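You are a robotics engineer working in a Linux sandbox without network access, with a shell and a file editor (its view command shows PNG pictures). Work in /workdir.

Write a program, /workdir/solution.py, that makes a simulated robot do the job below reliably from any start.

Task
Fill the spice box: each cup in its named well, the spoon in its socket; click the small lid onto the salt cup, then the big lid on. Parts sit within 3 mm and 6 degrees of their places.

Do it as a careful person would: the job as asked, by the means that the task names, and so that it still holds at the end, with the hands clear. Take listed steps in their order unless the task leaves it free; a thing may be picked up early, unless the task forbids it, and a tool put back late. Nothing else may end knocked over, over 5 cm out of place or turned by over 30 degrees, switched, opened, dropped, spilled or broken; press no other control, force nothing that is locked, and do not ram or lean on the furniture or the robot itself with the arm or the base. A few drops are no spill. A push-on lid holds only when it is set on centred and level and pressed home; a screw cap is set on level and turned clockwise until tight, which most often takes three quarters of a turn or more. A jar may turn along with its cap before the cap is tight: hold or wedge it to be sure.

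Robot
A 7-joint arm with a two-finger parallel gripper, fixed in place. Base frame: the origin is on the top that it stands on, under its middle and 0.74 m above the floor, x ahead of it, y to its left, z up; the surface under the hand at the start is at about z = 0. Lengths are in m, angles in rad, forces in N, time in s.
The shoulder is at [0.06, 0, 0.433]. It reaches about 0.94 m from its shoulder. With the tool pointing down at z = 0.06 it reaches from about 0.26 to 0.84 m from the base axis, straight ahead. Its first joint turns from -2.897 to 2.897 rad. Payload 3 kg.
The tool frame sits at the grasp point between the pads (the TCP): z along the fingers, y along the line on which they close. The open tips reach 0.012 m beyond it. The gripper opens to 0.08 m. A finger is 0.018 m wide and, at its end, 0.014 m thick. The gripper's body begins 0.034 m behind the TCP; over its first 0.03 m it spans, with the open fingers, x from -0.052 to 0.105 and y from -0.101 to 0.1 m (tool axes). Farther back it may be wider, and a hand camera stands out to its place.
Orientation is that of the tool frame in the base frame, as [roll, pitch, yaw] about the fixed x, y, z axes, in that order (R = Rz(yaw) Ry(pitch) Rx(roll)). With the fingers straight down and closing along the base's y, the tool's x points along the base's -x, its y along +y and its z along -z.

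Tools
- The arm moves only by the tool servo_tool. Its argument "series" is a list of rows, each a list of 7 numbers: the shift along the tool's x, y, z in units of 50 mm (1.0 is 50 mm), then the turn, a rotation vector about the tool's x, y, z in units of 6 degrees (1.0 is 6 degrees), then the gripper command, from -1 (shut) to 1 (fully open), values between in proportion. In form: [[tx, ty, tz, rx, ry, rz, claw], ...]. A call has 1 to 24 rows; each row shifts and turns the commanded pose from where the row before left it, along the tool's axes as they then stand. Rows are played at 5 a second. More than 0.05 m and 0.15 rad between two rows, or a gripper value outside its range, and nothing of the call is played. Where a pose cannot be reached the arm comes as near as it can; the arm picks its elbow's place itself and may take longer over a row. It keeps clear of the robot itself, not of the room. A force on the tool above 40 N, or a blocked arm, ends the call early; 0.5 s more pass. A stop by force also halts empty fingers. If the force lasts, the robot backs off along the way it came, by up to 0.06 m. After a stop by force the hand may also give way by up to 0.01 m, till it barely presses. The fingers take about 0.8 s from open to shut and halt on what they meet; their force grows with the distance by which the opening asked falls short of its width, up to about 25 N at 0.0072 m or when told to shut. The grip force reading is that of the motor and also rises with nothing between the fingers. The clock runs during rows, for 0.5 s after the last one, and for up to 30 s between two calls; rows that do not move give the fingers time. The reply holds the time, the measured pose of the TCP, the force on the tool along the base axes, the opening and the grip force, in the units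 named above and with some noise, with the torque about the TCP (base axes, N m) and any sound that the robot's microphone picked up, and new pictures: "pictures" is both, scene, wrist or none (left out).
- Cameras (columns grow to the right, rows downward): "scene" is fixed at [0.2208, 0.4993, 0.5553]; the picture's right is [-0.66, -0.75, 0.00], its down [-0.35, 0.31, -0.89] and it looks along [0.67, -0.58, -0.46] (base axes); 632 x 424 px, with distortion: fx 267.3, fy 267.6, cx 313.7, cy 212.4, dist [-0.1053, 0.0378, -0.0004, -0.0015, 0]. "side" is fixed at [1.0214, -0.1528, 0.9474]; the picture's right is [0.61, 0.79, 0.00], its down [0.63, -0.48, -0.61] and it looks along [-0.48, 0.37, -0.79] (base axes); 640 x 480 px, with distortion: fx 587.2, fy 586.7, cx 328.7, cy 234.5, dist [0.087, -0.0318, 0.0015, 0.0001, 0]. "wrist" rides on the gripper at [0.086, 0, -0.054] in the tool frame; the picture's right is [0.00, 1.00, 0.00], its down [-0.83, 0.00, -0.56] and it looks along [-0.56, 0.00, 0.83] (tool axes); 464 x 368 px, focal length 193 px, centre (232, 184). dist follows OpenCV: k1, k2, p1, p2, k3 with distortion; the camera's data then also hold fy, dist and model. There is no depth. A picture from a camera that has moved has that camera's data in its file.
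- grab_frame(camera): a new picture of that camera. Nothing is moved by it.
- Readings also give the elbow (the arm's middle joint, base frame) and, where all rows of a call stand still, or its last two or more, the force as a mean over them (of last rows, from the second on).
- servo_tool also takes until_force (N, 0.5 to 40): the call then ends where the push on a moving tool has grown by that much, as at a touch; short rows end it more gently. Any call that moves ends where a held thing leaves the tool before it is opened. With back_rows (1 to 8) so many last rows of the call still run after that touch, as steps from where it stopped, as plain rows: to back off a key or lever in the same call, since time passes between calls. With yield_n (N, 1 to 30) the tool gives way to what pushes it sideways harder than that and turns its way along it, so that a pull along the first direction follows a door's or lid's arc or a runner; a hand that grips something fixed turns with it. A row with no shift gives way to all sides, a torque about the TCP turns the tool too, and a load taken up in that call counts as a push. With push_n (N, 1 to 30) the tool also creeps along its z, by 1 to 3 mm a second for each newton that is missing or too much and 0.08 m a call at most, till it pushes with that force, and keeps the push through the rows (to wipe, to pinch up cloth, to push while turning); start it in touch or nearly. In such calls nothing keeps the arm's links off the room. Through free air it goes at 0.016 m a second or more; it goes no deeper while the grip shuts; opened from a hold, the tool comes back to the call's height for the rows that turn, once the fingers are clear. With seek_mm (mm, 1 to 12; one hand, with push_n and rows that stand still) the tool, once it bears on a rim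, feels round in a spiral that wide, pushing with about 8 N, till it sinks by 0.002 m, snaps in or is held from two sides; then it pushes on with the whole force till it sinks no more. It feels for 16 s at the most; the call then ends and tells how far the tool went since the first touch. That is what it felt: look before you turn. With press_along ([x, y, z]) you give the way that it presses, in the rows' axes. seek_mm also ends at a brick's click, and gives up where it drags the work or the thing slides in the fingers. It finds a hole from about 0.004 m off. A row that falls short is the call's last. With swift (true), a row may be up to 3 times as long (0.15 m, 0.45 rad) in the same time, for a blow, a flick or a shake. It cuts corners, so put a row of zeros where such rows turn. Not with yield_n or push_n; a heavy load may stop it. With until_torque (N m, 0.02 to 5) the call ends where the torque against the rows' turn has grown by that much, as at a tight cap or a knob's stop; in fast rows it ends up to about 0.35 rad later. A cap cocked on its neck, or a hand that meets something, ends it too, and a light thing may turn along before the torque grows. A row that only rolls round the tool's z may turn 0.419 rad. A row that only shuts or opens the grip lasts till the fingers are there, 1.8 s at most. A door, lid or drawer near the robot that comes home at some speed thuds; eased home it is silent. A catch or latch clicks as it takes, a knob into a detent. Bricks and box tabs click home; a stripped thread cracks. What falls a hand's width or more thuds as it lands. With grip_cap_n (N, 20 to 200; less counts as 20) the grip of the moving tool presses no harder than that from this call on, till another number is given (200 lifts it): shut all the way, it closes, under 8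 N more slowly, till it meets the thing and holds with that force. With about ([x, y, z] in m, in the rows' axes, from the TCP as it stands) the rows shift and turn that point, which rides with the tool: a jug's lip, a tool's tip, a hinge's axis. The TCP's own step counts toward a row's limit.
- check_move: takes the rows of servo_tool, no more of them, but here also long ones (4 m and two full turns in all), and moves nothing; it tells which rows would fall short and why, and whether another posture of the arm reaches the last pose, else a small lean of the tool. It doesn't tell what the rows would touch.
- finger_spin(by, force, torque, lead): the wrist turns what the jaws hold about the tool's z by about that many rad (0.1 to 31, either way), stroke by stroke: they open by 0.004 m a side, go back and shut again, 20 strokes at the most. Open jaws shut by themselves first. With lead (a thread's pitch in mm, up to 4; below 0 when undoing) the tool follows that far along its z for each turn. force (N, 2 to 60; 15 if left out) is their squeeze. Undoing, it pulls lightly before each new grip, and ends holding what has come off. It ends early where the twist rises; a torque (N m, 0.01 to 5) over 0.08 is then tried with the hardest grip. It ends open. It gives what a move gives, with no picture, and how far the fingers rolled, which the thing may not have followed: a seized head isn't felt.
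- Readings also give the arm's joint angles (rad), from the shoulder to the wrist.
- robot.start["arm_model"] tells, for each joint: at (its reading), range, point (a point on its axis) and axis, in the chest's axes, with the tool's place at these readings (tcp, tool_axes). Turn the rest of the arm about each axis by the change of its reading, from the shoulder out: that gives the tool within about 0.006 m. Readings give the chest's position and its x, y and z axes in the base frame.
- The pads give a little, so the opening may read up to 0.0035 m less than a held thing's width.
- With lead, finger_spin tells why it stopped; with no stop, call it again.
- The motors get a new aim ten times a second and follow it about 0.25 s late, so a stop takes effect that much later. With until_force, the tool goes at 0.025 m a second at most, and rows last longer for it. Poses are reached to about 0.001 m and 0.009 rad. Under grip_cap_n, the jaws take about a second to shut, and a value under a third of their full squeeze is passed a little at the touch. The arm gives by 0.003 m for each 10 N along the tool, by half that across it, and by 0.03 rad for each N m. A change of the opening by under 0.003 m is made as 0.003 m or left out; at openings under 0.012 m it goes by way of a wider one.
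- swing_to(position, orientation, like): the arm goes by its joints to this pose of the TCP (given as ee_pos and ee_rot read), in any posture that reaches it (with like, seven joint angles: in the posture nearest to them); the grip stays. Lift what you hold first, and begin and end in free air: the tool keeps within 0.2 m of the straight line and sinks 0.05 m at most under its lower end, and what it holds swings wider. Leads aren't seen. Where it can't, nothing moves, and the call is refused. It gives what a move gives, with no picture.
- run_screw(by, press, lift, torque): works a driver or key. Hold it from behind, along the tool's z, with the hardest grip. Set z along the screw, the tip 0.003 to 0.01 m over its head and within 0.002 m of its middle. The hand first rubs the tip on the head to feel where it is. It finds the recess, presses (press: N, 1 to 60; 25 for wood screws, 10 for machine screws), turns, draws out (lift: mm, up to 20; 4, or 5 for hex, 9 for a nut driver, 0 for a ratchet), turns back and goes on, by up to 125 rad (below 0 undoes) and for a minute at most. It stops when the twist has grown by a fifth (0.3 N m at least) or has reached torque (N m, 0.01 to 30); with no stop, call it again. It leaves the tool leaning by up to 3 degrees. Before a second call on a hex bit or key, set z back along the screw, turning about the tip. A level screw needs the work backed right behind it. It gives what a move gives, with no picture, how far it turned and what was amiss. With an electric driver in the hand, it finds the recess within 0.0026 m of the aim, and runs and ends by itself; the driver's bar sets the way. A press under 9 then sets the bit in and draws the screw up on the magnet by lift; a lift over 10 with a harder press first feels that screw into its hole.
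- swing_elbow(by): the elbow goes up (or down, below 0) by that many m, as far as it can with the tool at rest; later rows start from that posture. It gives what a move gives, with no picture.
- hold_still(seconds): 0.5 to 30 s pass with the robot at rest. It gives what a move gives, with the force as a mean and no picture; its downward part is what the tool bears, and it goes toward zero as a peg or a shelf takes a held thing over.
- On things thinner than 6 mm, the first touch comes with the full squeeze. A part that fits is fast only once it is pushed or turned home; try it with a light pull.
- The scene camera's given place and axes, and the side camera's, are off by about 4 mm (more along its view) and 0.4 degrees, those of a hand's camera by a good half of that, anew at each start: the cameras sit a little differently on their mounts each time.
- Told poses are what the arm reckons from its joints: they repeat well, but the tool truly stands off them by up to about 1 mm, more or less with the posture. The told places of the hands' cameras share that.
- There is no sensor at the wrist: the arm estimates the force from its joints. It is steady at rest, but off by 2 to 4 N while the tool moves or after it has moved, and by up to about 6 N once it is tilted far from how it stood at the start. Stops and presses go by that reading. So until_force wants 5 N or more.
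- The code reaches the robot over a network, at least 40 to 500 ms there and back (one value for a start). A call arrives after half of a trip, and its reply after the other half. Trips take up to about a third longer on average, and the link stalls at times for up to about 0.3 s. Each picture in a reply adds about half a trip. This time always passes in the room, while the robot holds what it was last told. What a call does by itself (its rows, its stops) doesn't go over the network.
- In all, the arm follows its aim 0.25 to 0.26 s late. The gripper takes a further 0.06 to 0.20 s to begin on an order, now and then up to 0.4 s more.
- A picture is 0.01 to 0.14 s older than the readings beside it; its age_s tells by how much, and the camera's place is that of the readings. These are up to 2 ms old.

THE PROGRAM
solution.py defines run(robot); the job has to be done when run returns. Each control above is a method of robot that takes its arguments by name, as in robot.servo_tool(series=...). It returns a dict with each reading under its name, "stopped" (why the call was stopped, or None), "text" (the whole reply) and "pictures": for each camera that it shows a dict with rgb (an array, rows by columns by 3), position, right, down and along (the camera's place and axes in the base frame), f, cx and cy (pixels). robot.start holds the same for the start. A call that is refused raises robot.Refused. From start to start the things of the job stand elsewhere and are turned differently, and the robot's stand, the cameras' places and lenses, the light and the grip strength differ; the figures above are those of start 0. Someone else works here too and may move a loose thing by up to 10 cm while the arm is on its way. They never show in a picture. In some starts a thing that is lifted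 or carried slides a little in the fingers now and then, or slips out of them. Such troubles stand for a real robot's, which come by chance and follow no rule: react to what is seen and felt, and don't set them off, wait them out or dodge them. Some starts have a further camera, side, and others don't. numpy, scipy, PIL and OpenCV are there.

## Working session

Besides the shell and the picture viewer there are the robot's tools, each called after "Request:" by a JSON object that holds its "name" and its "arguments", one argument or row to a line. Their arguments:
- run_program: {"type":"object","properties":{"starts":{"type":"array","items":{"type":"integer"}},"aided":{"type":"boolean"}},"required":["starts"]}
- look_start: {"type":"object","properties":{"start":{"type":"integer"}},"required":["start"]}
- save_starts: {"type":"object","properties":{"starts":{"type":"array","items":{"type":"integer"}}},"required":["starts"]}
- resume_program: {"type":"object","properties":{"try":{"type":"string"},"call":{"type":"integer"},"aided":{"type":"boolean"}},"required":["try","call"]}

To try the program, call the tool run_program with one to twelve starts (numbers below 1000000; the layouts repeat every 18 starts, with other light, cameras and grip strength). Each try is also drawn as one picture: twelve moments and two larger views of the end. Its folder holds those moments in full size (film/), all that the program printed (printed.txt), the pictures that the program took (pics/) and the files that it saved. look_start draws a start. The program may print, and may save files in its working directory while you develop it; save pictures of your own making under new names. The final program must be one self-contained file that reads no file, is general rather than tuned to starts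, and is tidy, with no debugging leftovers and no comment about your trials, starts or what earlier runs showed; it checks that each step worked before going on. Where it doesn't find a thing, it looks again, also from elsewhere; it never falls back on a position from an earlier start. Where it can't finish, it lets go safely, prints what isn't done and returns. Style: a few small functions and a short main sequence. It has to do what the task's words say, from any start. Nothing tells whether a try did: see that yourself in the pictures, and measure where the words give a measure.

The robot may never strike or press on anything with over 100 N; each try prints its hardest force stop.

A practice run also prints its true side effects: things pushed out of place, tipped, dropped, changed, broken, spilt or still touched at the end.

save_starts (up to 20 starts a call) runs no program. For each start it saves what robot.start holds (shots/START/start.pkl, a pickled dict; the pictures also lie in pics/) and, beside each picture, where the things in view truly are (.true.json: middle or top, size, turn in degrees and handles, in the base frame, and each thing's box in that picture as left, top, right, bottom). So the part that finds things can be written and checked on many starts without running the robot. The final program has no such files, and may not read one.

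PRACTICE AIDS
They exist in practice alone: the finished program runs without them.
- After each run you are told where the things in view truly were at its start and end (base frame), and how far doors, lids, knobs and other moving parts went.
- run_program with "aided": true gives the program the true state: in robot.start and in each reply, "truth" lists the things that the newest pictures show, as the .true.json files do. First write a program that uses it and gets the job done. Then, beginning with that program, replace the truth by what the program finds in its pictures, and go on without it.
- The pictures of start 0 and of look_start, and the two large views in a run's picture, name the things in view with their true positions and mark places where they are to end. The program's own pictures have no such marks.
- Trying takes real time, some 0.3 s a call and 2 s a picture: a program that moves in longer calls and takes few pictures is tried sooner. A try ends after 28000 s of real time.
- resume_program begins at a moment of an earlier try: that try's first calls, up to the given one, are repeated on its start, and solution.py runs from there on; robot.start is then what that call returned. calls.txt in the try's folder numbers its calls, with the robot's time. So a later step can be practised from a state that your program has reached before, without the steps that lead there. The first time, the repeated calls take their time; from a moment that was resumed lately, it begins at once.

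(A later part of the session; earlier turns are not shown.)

```bash
cd /workdir; sed -n 800,1130p solution.py; head -20 runs/052_start5015/calls.txt
```

```text
    def survey(self):
        """Find every thing, read the labels and calibrate the hand camera."""
        views = self.arm.fixed_views()
        for name in ("box", "big lid", *SPICES):
            any(self.spot(view, name, self.where.get("box", self.bench), 0.6) for view in views)
        if "box" not in self.where:
            self.search("box", self.bench)
        lookalikes = []
        while not any(self.study_box(least) for least in (0.8, 0.8, 0.7, 0.5)):
            lookalikes.append(self.where["box"])
            if len(lookalikes) > 2:
                raise Stuck("the box does not fit its pictures")
            self.search("box", self.bench, lookalikes)
        self.bench = self.where["box"]
        cups = [self.where[name] for name in SPICES if name in self.where]
        tray = np.median(cups, 0) if cups else self.where["box"]
        view = self.arm.look_at(tray, bearing(tray) + 10 * DEG, 0.0, 0.32)
        for name in (*SPICES, "small lid", "spoon"):
            if not self.spot(view, name, tray, 0.3):
                self.search(name, self.where.get("small lid", tray))
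        if "big lid" not in self.where:
            self.search("big lid", self.where["box"])
        self.site = list(self.where.values())

    # ------------------------------------------------------------ planning

    def obstacles(self, name, also_placed=()):
        """The tray, box, spoon holder and other parts as upright tubes: middle, inner and outer radius, top.

        The box's wall counts as thick as a finger, so that it cannot pass between the hand's points.
        """
        tubes = [(SHOULDER, -1, 2.0, TRAY_RIM if name in SPICES else TRAY_FLOOR)]
        tubes.append((self.where["box"], BOX.radius - 0.001, BOX.radius + 0.014, BOX.top))
        tubes.append((self.where["spoon"], -1, SPOON.radius, SPOON.z))
        for other, kind in KINDS.items():
            if other not in (name, "box"):
                centre = self.place_of(other) if other in (*self.placed, *also_placed) else self.where[other]
                tubes.append((centre, -1, kind.radius + 0.001, kind.top + centre[2] - kind.z))
        return tubes

    def plan(self, name, goal):
        """The cost, grasp pose and release pose that bring the standing part's ring to goal."""
        kind, obstacles = KINDS[name], self.obstacles(name)
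        from_headings = to_headings = self.box_yaw + HEADINGS
        if kind is SPOON:
            from_headings = self.spoon_yaw + np.array([0, np.pi])
            to_headings = self.box_yaw + self.angles[name] + np.array([-0.5, 0.5]) * np.pi
        plans = []
        for tilt in np.array(kind.tilts) * DEG:
            above = (kind.grip_z - kind.z + 0.006 * abs(tilt)) * UPRIGHT
            put_cost, release = best_pose(goal + above, to_headings, [tilt], kind.width, obstacles, 0.04)
            twist = release[3] - bearing(release) + self.misses[name] % 3
            point = self.where[name] + above
            pick_cost, grasp = best_pose(point, from_headings, [tilt], kind.opening, obstacles, 0.012, twist)
            plans.append((pick_cost + put_cost, grasp, release))
        return min(plans, key=lambda plan: plan[0])

    def goal_of(self, name):
        """Where the part's ring is let go; the spoon slides down the last of its socket by itself."""
        return self.place_of(name) + [0, 0, 0.015 * (name == "spoon")]

    def can_wait(self, name):
        """Whether the hand still gets to the cup's well once all the others are filled."""
        obstacles, tilts = self.obstacles(name, SPICES), np.arange(-20, 11, 5) * DEG
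        return best_pose(self.place_of(name), self.box_yaw + HEADINGS, tilts, CUP.width, obstacles, 0.04)[0] < np.inf

    def urgency(self, name):
        """Fallen cups come first and those that cannot wait, then the easiest and nearest, which clear the way."""
        if name in self.lost or name not in SPICES:
            return np.inf
        effort = min(self.plan(name, self.goal_of(name))[0], 10) + 20 * apart(self.where[name], self.where["box"])
        return 10 * (not self.can_wait(name)) - effort

    def free_spots(self, name):
        """The spots that parts like this were taken from and that nothing else has come near."""
        room, others = KINDS[name].radius + 0.008, self.obstacles(name)[1:]
        spots = [spot for spot, kind in self.vacant if kind is KINDS[name]]
        return [spot for spot in spots if all(apart(spot, centre) - radius > room for centre, _, radius, _ in others)]

    def plan_righting(self, name, axis, shift, spot):
        """The cost, grasp pose, release pose, spot and slant left for a grip that far along the axis from the ring.

        A cup rocks upright from a small slant by itself; an upturned one is laid on its side first.
        """
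        kind, obstacles, tilts = KINDS[name], self.obstacles(name), np.array(KINDS[name].tilts) * DEG
        point = self.where[name] + shift * axis + 0.005 * UPRIGHT
        picks, grasps = rate_poses(point, HEADINGS, tilts, kind.opening, obstacles, 0.012, 0.3 + self.misses[name] % 3)
        height = max(kind.z + shift + 0.005, 0.033)
        puts, releases = rate_poses(at(spot, height), HEADINGS, tilts, kind.width, obstacles, 0.04)
        skews = abs(polar(1.0, grasps[:, 3] + np.pi / 2) @ axis)
        in_hand = grasps[:, 4] + np.arctan2(polar(1.0, grasps[:, 3]) @ axis, axis[2])
        clears_palm = (shift + CUP_LENGTH / 2) * np.cos(in_hand) > -0.002
        picks += np.where((skews < 0.3) & clears_palm, 15 * skews + 100 * max(-shift * axis[2], 0), np.inf)
        slants = np.arccos(np.cos(in_hand[:, None] - releases[:, 4])) / DEG
        costs = picks[:, None] + puts + np.interp(slants, [0, 25, 37, 40, 115, 120], [0, 1.5, 5, 25, 28, 50])
        pick, put = np.unravel_index(costs.argmin(), costs.shape)
        return costs.min() + 5 * abs(apart(spot, SHOULDER) - 0.5), grasps[pick], releases[put], spot, slants[pick, put]

    def plan_aside(self, name, axis, spots):
        """The grasp pose, release pose and spot that best stand the part up; a missed grip gives way to another."""
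        kind, plans = KINDS[name], []
        for shift in (-0.005, -0.012, -0.02, -0.028, -0.035) if kind is CUP else (kind.grip_z - kind.z - 0.004,):
            choices = [self.plan_righting(name, axis, shift, spot) for spot in spots]
            plans += sorted(choices, key=lambda plan: plan[0])[:1]
        plans = sorted((plan for plan in plans if plan[0] < np.inf), key=lambda plan: plan[0])
        if not plans:
            raise Stuck(f"the {name} is out of the hand's reach")
        _, grasp, release, spot, slant = plans[self.misses[name] % len(plans)]
        if slant > max(40, np.arccos(axis[2]) / DEG - 30) and apart(spot, grasp) < 0.04:
            raise Stuck(f"there is no room to stand the {name} up")
        return grasp, release, spot

    def route(self, name):
        """The plan to the part's place or, if no one grip suits both ends, to a free spot on the way."""
        cost, grasp, release = self.plan(name, self.goal_of(name))
        if cost < np.inf:
            return grasp, release, None
        spots = [spot for spot in self.free_spots(name) if name in SPICES and apart(spot, self.where[name]) > 0.03]
        return self.plan_aside(name, UPRIGHT, spots)

    # ------------------------------------------------------------ handling

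    def measure_part(self, name):
        """Update the part's place from a close view with the hand turned as it will grasp."""
        kind = KINDS[name]
        if kind is SPOON:
            self.find(name, unwind(self.arm.pose[3], self.where[name]), 0.0)
            ahead = self.arm.pose[3]
            view = self.arm.look_at(at(self.where[name], 0.048) + polar(0.035, ahead), ahead, 0.0, 0.12)
            self.where[name], self.spoon_yaw = spoon_bowl(view, self.where[name])
            return
        try:
            grasp = self.route(name)[0]
        except Stuck:
            self.find(name, bearing(self.where[name]) + 90 * DEG, 0.0)
            grasp = self.route(name)[0]
        view = self.find(name, *grasp[3:])
        self.where[name], _ = fit_part(view, kind, self.where[name], [0.005, 0.005, 0.0001])

    def draw_nearer(self, name):
        """Drag the big lid towards the base with the fingertips until its knob is in easy reach."""
        arm = self.arm
        for _ in range(8):
            self.find(name, bearing(self.where[name]), 0.0)
            radius, ahead = apart(self.where[name], SHOULDER), bearing(self.where[name])
            if radius < EASY_REACH:
                return
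            point = at(SHOULDER, 0.04) + polar(min(radius - 0.045, 0.83), ahead)
            touch = np.array([*point, ahead + 178 * DEG, -35 * DEG])
            arm.claw = -1.0
            arm.travel(touch + 0.035 * UP)
            if arm.probe(touch - 0.012 * UP, 7, step=0.0025):
                press = arm.pose + (arm.measured()[0][2] - arm.pose[2] - 0.006) * UP
                arm.move(press, press - level(0.04, ahead), step=0.021)
            arm.rise()
            self.where[name] = self.where[name] - polar(0.03, ahead)

    def pick(self, name, grasp):
        """Take the part and lift it.  Returns the way from the TCP to its ring (ahead, left, up), or None."""
        arm, kind = self.arm, KINDS[name]
        approach = max(0.09 - grasp[2], 0.04) * UP
        if reach_margin((grasp + approach)[None])[0] < 0.01:
            approach[:3] = -rotation(grasp).apply(approach[:3])
        arm.claw = kind.opening / 0.04 - 1
        arm.travel(grasp + approach)
        if not arm.probe(grasp, 6) or arm.pose[2] < grasp[2] + 0.003:
            arm.grip(0.0)
        self.misses[name] = 0 if arm.holds(kind) else self.misses[name] + 1
        if self.misses[name]:
            arm.grip(kind.opening)
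            arm.move(grasp + approach)
            return None
        gap = self.where[name] - arm.measured()[0]
        arm.load, self.rest = kind, off_stand(grasp, kind.radius + 0.02)
        arm.move(grasp + 0.008 * UP, self.rest + 0.008 * UP, self.rest + 0.012 * UP, self.rest + approach, step=0.015)
        return np.array([gap @ polar(1.0, grasp[3]), 0.0, gap[2]])

    def set_down(self, pose):
        """Stand the held part on what lies under pose, and let go."""
        opening = self.arm.load.opening
        self.arm.travel(pose + 0.04 * UP)
        self.arm.probe(pose - 0.016 * UP, 6)
        self.arm.grip(opening)
        self.arm.rise()

    def poke(self, kind, aim):
        """Lower the held part at aim; True if it went home."""
        arm = self.arm
        if not arm.probe(aim + 0.02 * UP, 7):
            lag = at(arm.pose[:3] - arm.measured()[0], 0.0)
            arm.probe(aim + np.append(lag, [0, 0]) - 0.006 * UP * (kind is not SPOON), 6)
        short = arm.measured()[0][2] - aim[2]
        if kind.knob and (short < 0.013 or arm.clicked):
            arm.probe(arm.pose - 0.016 * UP, 24)
        return arm.clicked if kind.knob else short < 0.006

    def seat(self, name, release, offset, attempt):
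        """Carry the held part to its place and feel round for the way in; True once it is let go there."""
        arm, kind = self.arm, KINDS[name]

        def home():
            return np.array([*self.goal_of(name) - Rotation.from_euler("z", release[3]).apply(offset), *release[3:]])

        hover = max(0.035, 0.105 - home()[2]) * UP
        arm.travel(home() + hover)
        if kind is not BIG_LID and not self.refit_box(arm.look()):
            self.measure_box(*release[3:])
            arm.travel(home() + hover)
        arm.clicked = False
        for step in (0, *range(1 + attempt % 3 * 5, 6 + attempt % 3 * 5)):
            if self.poke(kind, home() + level(0.0011 * np.sqrt(step), release[3] + 2.4 * step - 2.1)):
                arm.grip(kind.release)
                arm.rise()
                return True
            arm.move(arm.pose + max(home()[2] + 0.022 - arm.pose[2], 0.005) * UP, step=0.01)
        return False

    def seen_in_place(self, name, heading):
        """Whether a new, slanting view shows the part sitting in its place."""
        kind = KINDS[name]
        view = self.arm.look_at(self.place_of(name), heading, 0.0, 0.2)
        if kind is not BIG_LID and not self.refit_box(view):
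            return False
        place = self.place_of(name)
        if kind is SPOON:
            return has_brass(view, place)
        centre, support = fit_part(view, kind, place, [0.002, 0.002, 0.0003])
        return support > 0.6 and apart(centre, place) < (0.006 if kind is BIG_LID else 0.003)

    def in_place(self, name):
        """Whether the part is seen in its place; glare can hide it from one side."""
        return any(self.seen_in_place(name, heading) for heading in self.arm.pose[3] + np.array([0, 90, 180]) * DEG)

    def bring(self, name, attempt):
        """Take the standing part to its place, or on its way there; True once it is in its place."""
        if name == "big lid":
            self.draw_nearer(name)
            self.measure_box(*self.route(name)[1][3:])
        self.measure_part(name)
        grasp, release, spot = self.route(name)
        self.vacant.append((off_stand(self.where[name], KINDS[name].radius + 0.02), KINDS[name]))
        offset = self.pick(name, grasp)
        if offset is None:
            return False
        if spot is None and self.seat(name, release, offset, attempt):
            if not self.in_place(name):
                raise Lost(self.place_of(name))
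            return True
        self.set_down(self.rest if spot is None else release)
        self.where[name] = self.vacant[-1][0] if spot is None else spot
        return False

    def rescue(self, name):
        """Find a part that has got away and stand it on the tray or table again; True if it fell into its place."""
        kind = KINDS[name]
        if kind is not BIG_LID and apart(self.lost[name], self.where["box"]) < 0.2:
            self.measure_box(self.arm.pose[3], 0.0)
        if kind is SPOON:
            del self.lost[name]
            return self.in_place(name)
        centre, axis = self.locate(name, self.lost[name])
        self.where[name] = self.lost[name] = centre
        upright = axis[2] > 0.995
        if upright and np.linalg.norm(centre - self.place_of(name)) < 0.004 and (kind is CUP or self.arm.clicked):
            return True
        if upright and abs(centre[2] - kind.z) < 0.006 and apart(centre, self.where["box"]) > BOX.radius:
            del self.lost[name]
            return False
        grasp, release, spot = self.plan_aside(name, UPRIGHT if upright else axis, self.free_spots(name))
        if self.pick(name, grasp) is not None:
            self.set_down(release)
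            self.where[name] = self.lost[name] = spot
        return False

    def attempt(self, name, count):
        """One go at a part, which is put back if the arm gets stuck with it; True once it is in its place."""
        try:
            if self.arm.twisted():
                self.arm.straighten()
            return self.rescue(name) if name in self.lost else self.bring(name, count)
        finally:
            if self.arm.load:
                self.set_down(self.rest)

    def deliver(self, *names):
        """Bring these parts to their places, starting over whenever a step does not work.

        A part that gives trouble again and again waits until the others are out of its way.
        """
        tries, self.arm.clicked = dict.fromkeys(names, 0), False
        while tries:
            name = min(tries, key=lambda name: (tries[name] // 5, -self.urgency(name)))
            tries[name] += 1
            try:
                if self.attempt(name, tries[name] - 1):
                    self.placed.append(name)
                    del tries[name]
            except Lost as loss:
                self.lost[name] = loss.args[0]
            except Stuck:
                if self.arm.load or tries[name] > 15:
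                    raise
                tries[name] += -tries[name] % 5
                self.misses[name] += 1
            if tries.get(name, 0) >= 20:
                raise Stuck(f"the {name} does not go into its place")

    def stand_clear(self):
        """Lower what is still held onto whatever lies under it, and lift the hand away."""
        arm = self.arm
        with suppress(Lost):
            if arm.load:
                arm.probe(arm.pose + (0.02 - arm.pose[2]) * UP, 6)
                arm.grip(arm.load.opening)
        arm.move(within_reach(arm.pose + max(0.2 - arm.pose[2], 0) * UP))


def run(robot):
    job = Job(robot)
    try:
        job.survey()
        job.deliver(*SPICES)
        for name in ("spoon", "small lid", "big lid"):
            job.deliver(name)
    except (Stuck, robot.Refused) as trouble:
        left = [name for name in KINDS if name != "box" and name not in job.placed]
        print(f"Stopped: {trouble}. Not in place: {', '.join(left)}.")
    job.stand_clear()
1 0.1 s grab_frame
2 0.4 s grab_frame
3 3.8 s servo_tool
4 4.7 s servo_tool
5 6.5 s servo_tool
6 7.4 s servo_tool
7 11.2 s servo_tool
8 12.1 s servo_tool
9 16.1 s servo_tool
10 16.9 s servo_tool
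11 18.7 s servo_tool
12 19.6 s servo_tool
13 23.4 s servo_tool
14 24.3 s servo_tool
15 30.9 s servo_tool
16 33.2 s servo_tool
17 34.1 s servo_tool
18 36.0 s servo_tool
19 37.0 s servo_tool
20 37.3 s grab_frame
```

Request:
{"name": "run_program", "arguments": {
  "starts": [5022,5023,5024,5025,5026,5027,5028,5029,5030],
  "aided": false
}}

```text
start 5022: the program ran to its end; ended at 341 s after 179 calls; force stops 0; side effects: none; picture: runs/053_start5022/film.png
truly, at the start (base frame, m): spice box middle [0.553, 0.28, 0.027], turned 46.0 degrees; salt cup middle [0.37, -0.073, 0.026], turned 45.0 degrees; turmeric cup middle [0.422, 0.115, 0.026], turned 45.0 degrees; mustard cup middle [0.31, -0.133, 0.026], turned 45.0 degrees; lentils cup middle [0.362, 0.055, 0.026], turned 45.0 degrees; fennel cup middle [0.242, -0.065, 0.026], turned 45.0 degrees; chilli cup middle [0.302, -0.005, 0.026], turned 45.0 degrees; cumin cup middle [0.43, -0.013, 0.026], turned 45.0 degrees; spice spoon middle [0.491, 0.117, 0.032], turned 45.0 degrees; small lid middle [0.491, 0.046, 0.015], turned 45.0 degrees; big lid middle [0.813, 0.408, 0.024], turned 33.0 degrees; blue tray middle [0.375, 0.0, 0.014], turned 45.0 degrees
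truly, at the end (base frame, m): spice box middle [0.551, 0.279, 0.027], turned 46.0 degrees; salt cup middle [0.551, 0.28, 0.028], turned 91.0 degrees; turmeric cup middle [0.598, 0.328, 0.028], turned 60.0 degrees; mustard cup middle [0.532, 0.343, 0.028], turned 110.0 degrees; lentils cup middle [0.486, 0.296, 0.028], turned 71.0 degrees; fennel cup middle [0.504, 0.231, 0.028], turned 110.0 degrees; chilli cup middle [0.57, 0.214, 0.028], turned 110.0 degrees; cumin cup middle [0.616, 0.263, 0.028], turned 70.0 degrees; spice spoon middle [0.489, 0.339, 0.034], turned 47.0 degrees; small lid middle [0.551, 0.28, 0.053], turned 70.0 degrees; big lid middle [0.551, 0.279, 0.068], turned -127.0 degrees; blue tray middle [0.375, 0.0, 0.014], turned 45.0 degrees

start 5023: the program ran to its end; ended at 316 s after 172 calls; force stops 0; side effects: none; picture: runs/053_start5023/film.png
truly, at the start (base frame, m): spice box middle [0.28, 0.496, 0.027], turned 80.0 degrees; salt cup middle [0.363, 0.11, 0.026], turned 90.0 degrees; turmeric cup middle [0.267, 0.28, 0.026], turned 90.0 degrees; mustard cup middle [0.363, 0.025, 0.026], turned 90.0 degrees; lentils cup middle [0.267, 0.195, 0.026], turned 90.0 degrees; fennel cup middle [0.267, 0.025, 0.026], turned 90.0 degrees; chilli cup middle [0.267, 0.11, 0.026], turned 90.0 degrees; cumin cup middle [0.363, 0.195, 0.026], turned 90.0 degrees; spice spoon middle [0.315, 0.33, 0.032], turned 90.0 degrees; small lid middle [0.365, 0.28, 0.015], turned 90.0 degrees; big lid middle [0.276, 0.784, 0.024], turned 92.0 degrees
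truly, at the end (base frame, m): spice box middle [0.279, 0.496, 0.027], turned 81.0 degrees; salt cup middle [0.279, 0.496, 0.028], turned 135.0 degrees; turmeric cup middle [0.29, 0.562, 0.028], turned 105.0 degrees; mustard cup middle [0.227, 0.538, 0.028], turned 160.0 degrees; lentils cup middle [0.216, 0.472, 0.028], turned 95.0 degrees; fennel cup middle [0.268, 0.429, 0.028], turned 160.0 degrees; chilli cup middle [0.331, 0.452, 0.028], turned 155.0 degrees; cumin cup middle [0.342, 0.52, 0.028], turned 120.0 degrees; spice spoon middle [0.194, 0.51, 0.034], turned 81.0 degrees; small lid middle [0.279, 0.496, 0.053], turned 114.0 degrees; big lid middle [0.279, 0.496, 0.068], turned -67.0 degrees; blue tray middle [0.315, 0.165, 0.014], turned 90.0 degrees

start 5024: the program ran to its end; ended at 439 s after 199 calls; force stops 0; side effects: none; picture: runs/053_start5024/film.png
truly, at the start (base frame, m): spice box middle [0.531, 0.302, 0.027], turned 56.0 degrees; salt cup middle [0.334, -0.037, 0.026], turned 45.0 degrees; turmeric cup middle [0.387, 0.151, 0.026], turned 45.0 degrees; mustard cup middle [0.274, -0.098, 0.026], turned 45.0 degrees; lentils cup middle [0.327, 0.091, 0.026], turned 45.0 degrees; fennel cup middle [0.206, -0.03, 0.026], turned 45.0 degrees; chilli cup middle [0.267, 0.03, 0.026], turned 45.0 degrees; cumin cup middle [0.395, 0.023, 0.026], turned 45.0 degrees; spice spoon middle [0.456, 0.152, 0.032], turned 45.0 degrees; small lid middle [0.456, 0.081, 0.015], turned 45.0 degrees; big lid middle [0.744, 0.467, 0.024], turned 52.0 degrees; blue tray middle [0.339, 0.035, 0.014], turned 45.0 degrees
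truly, at the end (base frame, m): spice box middle [0.531, 0.302, 0.027], turned 56.0 degrees; salt cup middle [0.531, 0.302, 0.028], turned 85.0 degrees; turmeric cup middle [0.569, 0.357, 0.028], turned 55.0 degrees; mustard cup middle [0.502, 0.362, 0.028], turned 60.0 degrees; lentils cup middle [0.464, 0.307, 0.028], turned 65.0 degrees; fennel cup middle [0.493, 0.246, 0.028], turned -70.0 degrees; chilli cup middle [0.56, 0.241, 0.028], turned 140.0 degrees; cumin cup middle [0.598, 0.298, 0.028], turned 70.0 degrees; spice spoon middle [0.459, 0.35, 0.034], turned 56.0 degrees; small lid middle [0.531, 0.302, 0.053], turned 64.0 degrees; big lid middle [0.531, 0.302, 0.068], turned -108.0 degrees; blue tray middle [0.339, 0.035, 0.014], turned 45.0 degrees

start 5025: the program ran to its end; ended at 375 s after 182 calls; force stops 0; side effects: none; picture: runs/053_start5025/film.png
truly, at the start (base frame, m): spice box middle [0.35, 0.04, 0.027], turned 140.0 degrees; salt cup middle [0.705, -0.188, 0.026], turned 131.0 degrees; turmeric cup middle [0.521, -0.124, 0.026], turned 131.0 degrees; mustard cup middle [0.761, -0.252, 0.026], turned 131.0 degrees; lentils cup middle [0.577, -0.188, 0.026], turned 131.0 degrees; fennel cup middle [0.689, -0.316, 0.026], turned 131.0 degrees; chilli cup middle [0.633, -0.252, 0.026], turned 131.0 degrees; cumin cup middle [0.649, -0.125, 0.026], turned 131.0 degrees; spice spoon middle [0.524, -0.055, 0.032], turned 131.0 degrees; small lid middle [0.594, -0.059, 0.015], turned 131.0 degrees; big lid middle [0.165, 0.271, 0.024], turned 123.0 degrees; blue tray middle [0.632, -0.179, 0.014], turned 131.0 degrees
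truly, at the end (base frame, m): spice box middle [0.35, 0.04, 0.027], turned 140.0 degrees; salt cup middle [0.349, 0.041, 0.028], turned 92.0 degrees; turmeric cup middle [0.299, 0.084, 0.028], turned 165.0 degrees; mustard cup middle [0.287, 0.017, 0.028], turned 82.0 degrees; lentils cup middle [0.338, -0.026, 0.028], turned 146.0 degrees; fennel cup middle [0.402, -0.003, 0.028], turned 156.0 degrees; chilli cup middle [0.413, 0.063, 0.028], turned 167.0 degrees; cumin cup middle [0.361, 0.107, 0.028], turned 178.0 degrees; spice spoon middle [0.294, -0.026, 0.034], turned 140.0 degrees; small lid middle [0.349, 0.041, 0.053], turned 147.0 degrees; big lid middle [0.35, 0.04, 0.068], turned -13.0 degrees; blue tray middle [0.632, -0.179, 0.014], turned 131.0 degrees

start 5026: the program ran to its end; ended at 562 s after 295 calls; force stops 0; side effects: none; picture: runs/053_start5026/film.png
truly, at the start (base frame, m): spice box middle [0.244, 0.29, 0.027], turned 87.0 degrees; salt cup middle [0.359, -0.106, 0.026], turned 87.0 degrees; turmeric cup middle [0.273, 0.069, 0.026], turned 87.0 degrees; mustard cup middle [0.354, -0.191, 0.026], turned 87.0 degrees; lentils cup middle [0.268, -0.015, 0.026], turned 87.0 degrees; fennel cup middle [0.258, -0.185, 0.026], turned 87.0 degrees; chilli cup middle [0.263, -0.1, 0.026], turned 87.0 degrees; cumin cup middle [0.364, -0.021, 0.026], turned 87.0 degrees; spice spoon middle [0.324, 0.117, 0.032], turned 87.0 degrees; small lid middle [0.371, 0.064, 0.015], turned 87.0 degrees; big lid middle [0.301, 0.581, 0.024], turned 64.0 degrees
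truly, at the end (base frame, m): spice box middle [0.241, 0.29, 0.027], turned 87.0 degrees; salt cup middle [0.24, 0.29, 0.028], turned 161.0 degrees; turmeric cup middle [0.245, 0.358, 0.028], turned 141.0 degrees; mustard cup middle [0.185, 0.327, 0.028], turned -173.0 degrees; lentils cup middle [0.181, 0.26, 0.028], turned 148.0 degrees; fennel cup middle [0.237, 0.223, 0.028], turned -179.0 degrees; chilli cup middle [0.296, 0.254, 0.028], turned -109.0 degrees; cumin cup middle [0.301, 0.32, 0.028], turned 141.0 degrees; spice spoon middle [0.161, 0.288, 0.033], turned 86.0 degrees; small lid middle [0.372, 0.063, 0.015], turned 86.0 degrees; big lid middle [0.301, 0.581, 0.024], turned 64.0 degrees; blue tray middle [0.315, -0.049, 0.014], turned 86.0 degrees
Stopped: the spoon's bowl is not to be seen. Not in place: spoon, small lid, big lid.

start 5027: the program ran to its end; ended at 367 s after 175 calls; force stops 0; side effects: none; picture: runs/053_start5027/film.png
truly, at the start (base frame, m): spice box middle [0.254, 0.505, 0.027], turned 95.0 degrees; salt cup middle [0.363, 0.11, 0.026], turned 90.0 degrees; turmeric cup middle [0.267, 0.28, 0.026], turned 90.0 degrees; mustard cup middle [0.363, 0.025, 0.026], turned 90.0 degrees; lentils cup middle [0.267, 0.195, 0.026], turned 90.0 degrees; fennel cup middle [0.267, 0.025, 0.026], turned 90.0 degrees; chilli cup middle [0.267, 0.11, 0.026], turned 90.0 degrees; cumin cup middle [0.363, 0.195, 0.026], turned 90.0 degrees; spice spoon middle [0.315, 0.33, 0.032], turned 90.0 degrees; small lid middle [0.365, 0.28, 0.015], turned 90.0 degrees; big lid middle [0.285, 0.781, 0.024], turned 93.0 degrees; blue tray middle [0.315, 0.165, 0.014], turned 90.0 degrees
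truly, at the end (base frame, m): spice box middle [0.253, 0.505, 0.027], turned 95.0 degrees; salt cup middle [0.253, 0.504, 0.028], turned 140.0 degrees; turmeric cup middle [0.248, 0.571, 0.028], turned 110.0 degrees; mustard cup middle [0.192, 0.533, 0.028], turned 160.0 degrees; lentils cup middle [0.199, 0.467, 0.028], turned 110.0 degrees; fennel cup middle [0.259, 0.437, 0.028], turned 169.0 degrees; chilli cup middle [0.314, 0.475, 0.028], turned 170.0 degrees; cumin cup middle [0.308, 0.542, 0.028], turned 120.0 degrees; spice spoon middle [0.168, 0.497, 0.034], turned 94.0 degrees; small lid middle [0.253, 0.504, 0.053], turned 115.0 degrees; big lid middle [0.253, 0.505, 0.068], turned -62.0 degrees; blue tray middle [0.315, 0.165, 0.014], turned 90.0 degrees

start 5028: the program ran to its end; ended at 424 s after 202 calls; force stops 0; side effects: none; picture: runs/053_start5028/film.png
truly, at the start (base frame, m): spice box middle [0.548, 0.282, 0.027], turned 50.0 degrees; salt cup middle [0.334, -0.037, 0.026], turned 45.0 degrees; turmeric cup middle [0.387, 0.151, 0.026], turned 45.0 degrees; mustard cup middle [0.274, -0.098, 0.026], turned 45.0 degrees; lentils cup middle [0.327, 0.091, 0.026], turned 45.0 degrees; fennel cup middle [0.206, -0.03, 0.026], turned 45.0 degrees; chilli cup middle [0.267, 0.03, 0.026], turned 45.0 degrees; cumin cup middle [0.395, 0.023, 0.026], turned 45.0 degrees; spice spoon middle [0.456, 0.152, 0.032], turned 45.0 degrees; small lid middle [0.456, 0.081, 0.015], turned 45.0 degrees; big lid middle [0.782, 0.448, 0.024], turned 36.0 degrees; blue tray middle [0.339, 0.035, 0.014], turned 45.0 degrees
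truly, at the end (base frame, m): spice box middle [0.548, 0.282, 0.027], turned 50.0 degrees; salt cup middle [0.548, 0.282, 0.028], turned 85.0 degrees; turmeric cup middle [0.591, 0.335, 0.028], turned 50.0 degrees; mustard cup middle [0.524, 0.346, 0.028], turned 50.0 degrees; lentils cup middle [0.481, 0.294, 0.028], turned 60.0 degrees; fennel cup middle [0.505, 0.231, 0.028], turned -75.0 degrees; chilli cup middle [0.57, 0.219, 0.028], turned 135.0 degrees; cumin cup middle [0.614, 0.271, 0.028], turned 65.0 degrees; spice spoon middle [0.482, 0.337, 0.034], turned 50.0 degrees; small lid middle [0.548, 0.282, 0.053], turned 65.0 degrees; big lid middle [0.548, 0.282, 0.068], turned -129.0 degrees; blue tray middle [0.34, 0.035, 0.014], turned 45.0 degrees

start 5029: the program ran to its end; ended at 341 s after 187 calls; force stops 0; side effects: none; picture: runs/053_start5029/film.png
truly, at the start (base frame, m): spice box middle [0.505, -0.258, 0.027], turned -1.0 degrees; salt cup middle [0.093, -0.358, 0.026], turned -2.0 degrees; turmeric cup middle [0.267, -0.269, 0.026], turned -2.0 degrees; mustard cup middle [0.008, -0.355, 0.026], turned -2.0 degrees; lentils cup middle [0.182, -0.266, 0.026], turned -2.0 degrees; fennel cup middle [0.012, -0.259, 0.026], turned -2.0 degrees; chilli cup middle [0.097, -0.262, 0.026], turned -2.0 degrees; cumin cup middle [0.178, -0.362, 0.026], turned -2.0 degrees; spice spoon middle [0.315, -0.319, 0.032], turned -2.0 degrees; small lid middle [0.263, -0.367, 0.015], turned -2.0 degrees; big lid middle [0.77, -0.272, 0.024], turned -9.0 degrees; blue tray middle [0.15, -0.312, 0.014], turned -2.0 degrees
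truly, at the end (base frame, m): spice box middle [0.504, -0.257, 0.027], turned -2.0 degrees; salt cup middle [0.504, -0.256, 0.028], turned 54.0 degrees; turmeric cup middle [0.572, -0.258, 0.028], turned 23.0 degrees; mustard cup middle [0.539, -0.199, 0.028], turned 73.0 degrees; lentils cup middle [0.472, -0.197, 0.028], turned 37.0 degrees; fennel cup middle [0.436, -0.254, 0.028], turned 62.0 degrees; chilli cup middle [0.468, -0.313, 0.028], turned 43.0 degrees; cumin cup middle [0.536, -0.315, 0.028], turned 42.0 degrees; spice spoon middle [0.506, -0.171, 0.034], turned -1.0 degrees; small lid middle [0.504, -0.256, 0.053], turned 28.0 degrees; big lid middle [0.504, -0.257, 0.068], turned -19.0 degrees; blue tray middle [0.15, -0.313, 0.014], turned -2.0 degrees

start 5030: the program ran to its end; ended at 339 s after 173 calls; force stops 0; side effects: none; picture: runs/053_start5030/film.png
truly, at the start (base frame, m): spice box middle [0.563, 0.141, 0.027], turned 41.0 degrees; salt cup middle [0.334, -0.179, 0.026], turned 45.0 degrees; turmeric cup middle [0.387, 0.009, 0.026], turned 45.0 degrees; mustard cup middle [0.274, -0.239, 0.026], turned 45.0 degrees; lentils cup middle [0.327, -0.051, 0.026], turned 45.0 degrees; fennel cup middle [0.207, -0.171, 0.026], turned 45.0 degrees; chilli cup middle [0.267, -0.111, 0.026], turned 45.0 degrees; cumin cup middle [0.395, -0.119, 0.026], turned 45.0 degrees; spice spoon middle [0.456, 0.011, 0.032], turned 45.0 degrees; small lid middle [0.456, -0.06, 0.015], turned 45.0 degrees; big lid middle [0.73, 0.324, 0.024], turned 47.0 degrees; blue tray middle [0.339, -0.106, 0.014], turned 45.0 degrees
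truly, at the end (base frame, m): spice box middle [0.562, 0.141, 0.027], turned 41.0 degrees; salt cup middle [0.562, 0.142, 0.028], turned 95.0 degrees; turmeric cup middle [0.613, 0.185, 0.028], turned 60.0 degrees; mustard cup middle [0.548, 0.206, 0.028], turned 116.0 degrees; lentils cup middle [0.498, 0.162, 0.028], turned 75.0 degrees; fennel cup middle [0.512, 0.096, 0.028], turned 89.0 degrees; chilli cup middle [0.575, 0.075, 0.028], turned 120.0 degrees; cumin cup middle [0.625, 0.12, 0.028], turned 85.0 degrees; spice spoon middle [0.505, 0.206, 0.034], turned 41.0 degrees; small lid middle [0.562, 0.142, 0.053], turned 70.0 degrees; big lid middle [0.562, 0.141, 0.068], turned 37.0 degrees; blue tray middle [0.34, -0.106, 0.014], turned 45.0 degrees
```

```bash
cd /workdir; ls runs/052_start5015/film; ls runs/052_start5015/pics | wc -l; ls runs/052_start5015/pics | grep png | tr '\n' ' '; ls dev
```

```text
00_0s.png
01_19s.png
02_37s.png
03_67s.png
04_91s.png
05_113s.png
06_153s.png
07_205s.png
08_280s.png
09_368s.png
10_467s.png
11_576s.png
134
000_scene.png 000_side.png 000_wrist.png 001_scene.png 002_side.png 004_wrist.png 007_wrist.png 009_wrist.png 012_wrist.png 015_wrist.png 017_wrist.png 022_wrist.png 025_wrist.png 026_scene.png 027_side.png 030_wrist.png 038_wrist.png 045_wrist.png 049_wrist.png 057_wrist.png 064_wrist.png 068_wrist.png 079_wrist.png 082_wrist.png 085_wrist.png 087_wrist.png 090_wrist.png 094_wrist.png 097_wrist.png 099_wrist.png 102_wrist.png 115_wrist.png 118_wrist.png 120_wrist.png 122_wrist.png 126_wrist.png 128_wrist.png 131_wrist.png 133_wrist.png 139_wrist.png 146_wrist.png 152_wrist.png 155_wrist.png 162_wrist.png 168_wrist.png 170_wrist.png 177_wrist.png 184_wrist.png 186_wrist.png 194_wrist.png 200_wrist.png 203_wrist.png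 216_wrist.png 223_wrist.png 229_wrist.png 231_wrist.png 233_wrist.png 235_wrist.png 242_wrist.png 248_wrist.png 250_wrist.png 257_wrist.png 264_wrist.png 266_wrist.png 268_wrist.png 272_wrist.png 285_wrist.png R.npy
b1.py
body400.txt
body448.txt
body5006.txt
boxviews.pkl
chk.py
col.py
common.py
cov.pkl
cov.py
cov2.py
drops.py
drops_0.107.pkl
drops_0.125.pkl
ends.pkl
ends_R.pkl
ev.py
ev.sh
fk.py
lying.pkl
m1.py
m2.py
mk.sh
o1.txt
o2.txt
odd.sh
order.sh
p1.py
prof.py
res.py
sm.pkl
sol.py
sol_v1.py
sol_v10.py
sol_v11.py
sol_v12.py
sol_v12_endgrip.py
sol_v13.py
sol_v14.py
sol_v2.py
sol_v3.py
sol_v4.py
sol_v5.py
sol_v6.py
sol_v7.py
sol_v8.py
sol_v9.py
strays.pkl
surveys.pkl
t1.py
t10.py
t11.py
t12.py
t13.py
t14.py
t15.py
t16.py
t17.py
t18.py
t19.py
t2.py
t20.pkl
t20.py
t21.py
t22.py
t23.py
t24.py
t25.py
t26.py
t27.py
t28.py
t29.py
t3.py
t30.py
t31.py
t32.py
t33.py
t34.py
t35.py
t36.py
t37.py
t3o.py
t4.py
t40.py
t41.py
t42.py
t43.py
t44.py
t45.py
t46.py
t47.py
t48.py
t49.py
t5.py
t50.py
t51.py
t52.py
t53.py
t54.py
t55.py
t56.py
t57.py
t58.py
t59.py
t6.py
t60.py
t61.py
t7.py
t8.py
t9.py
tidy1.py
v1.py
v2.py
v3.py
wrap.py
x1.py
x2.py
x3.py
x4.py
x5.py
x6.py
xlib.py
```

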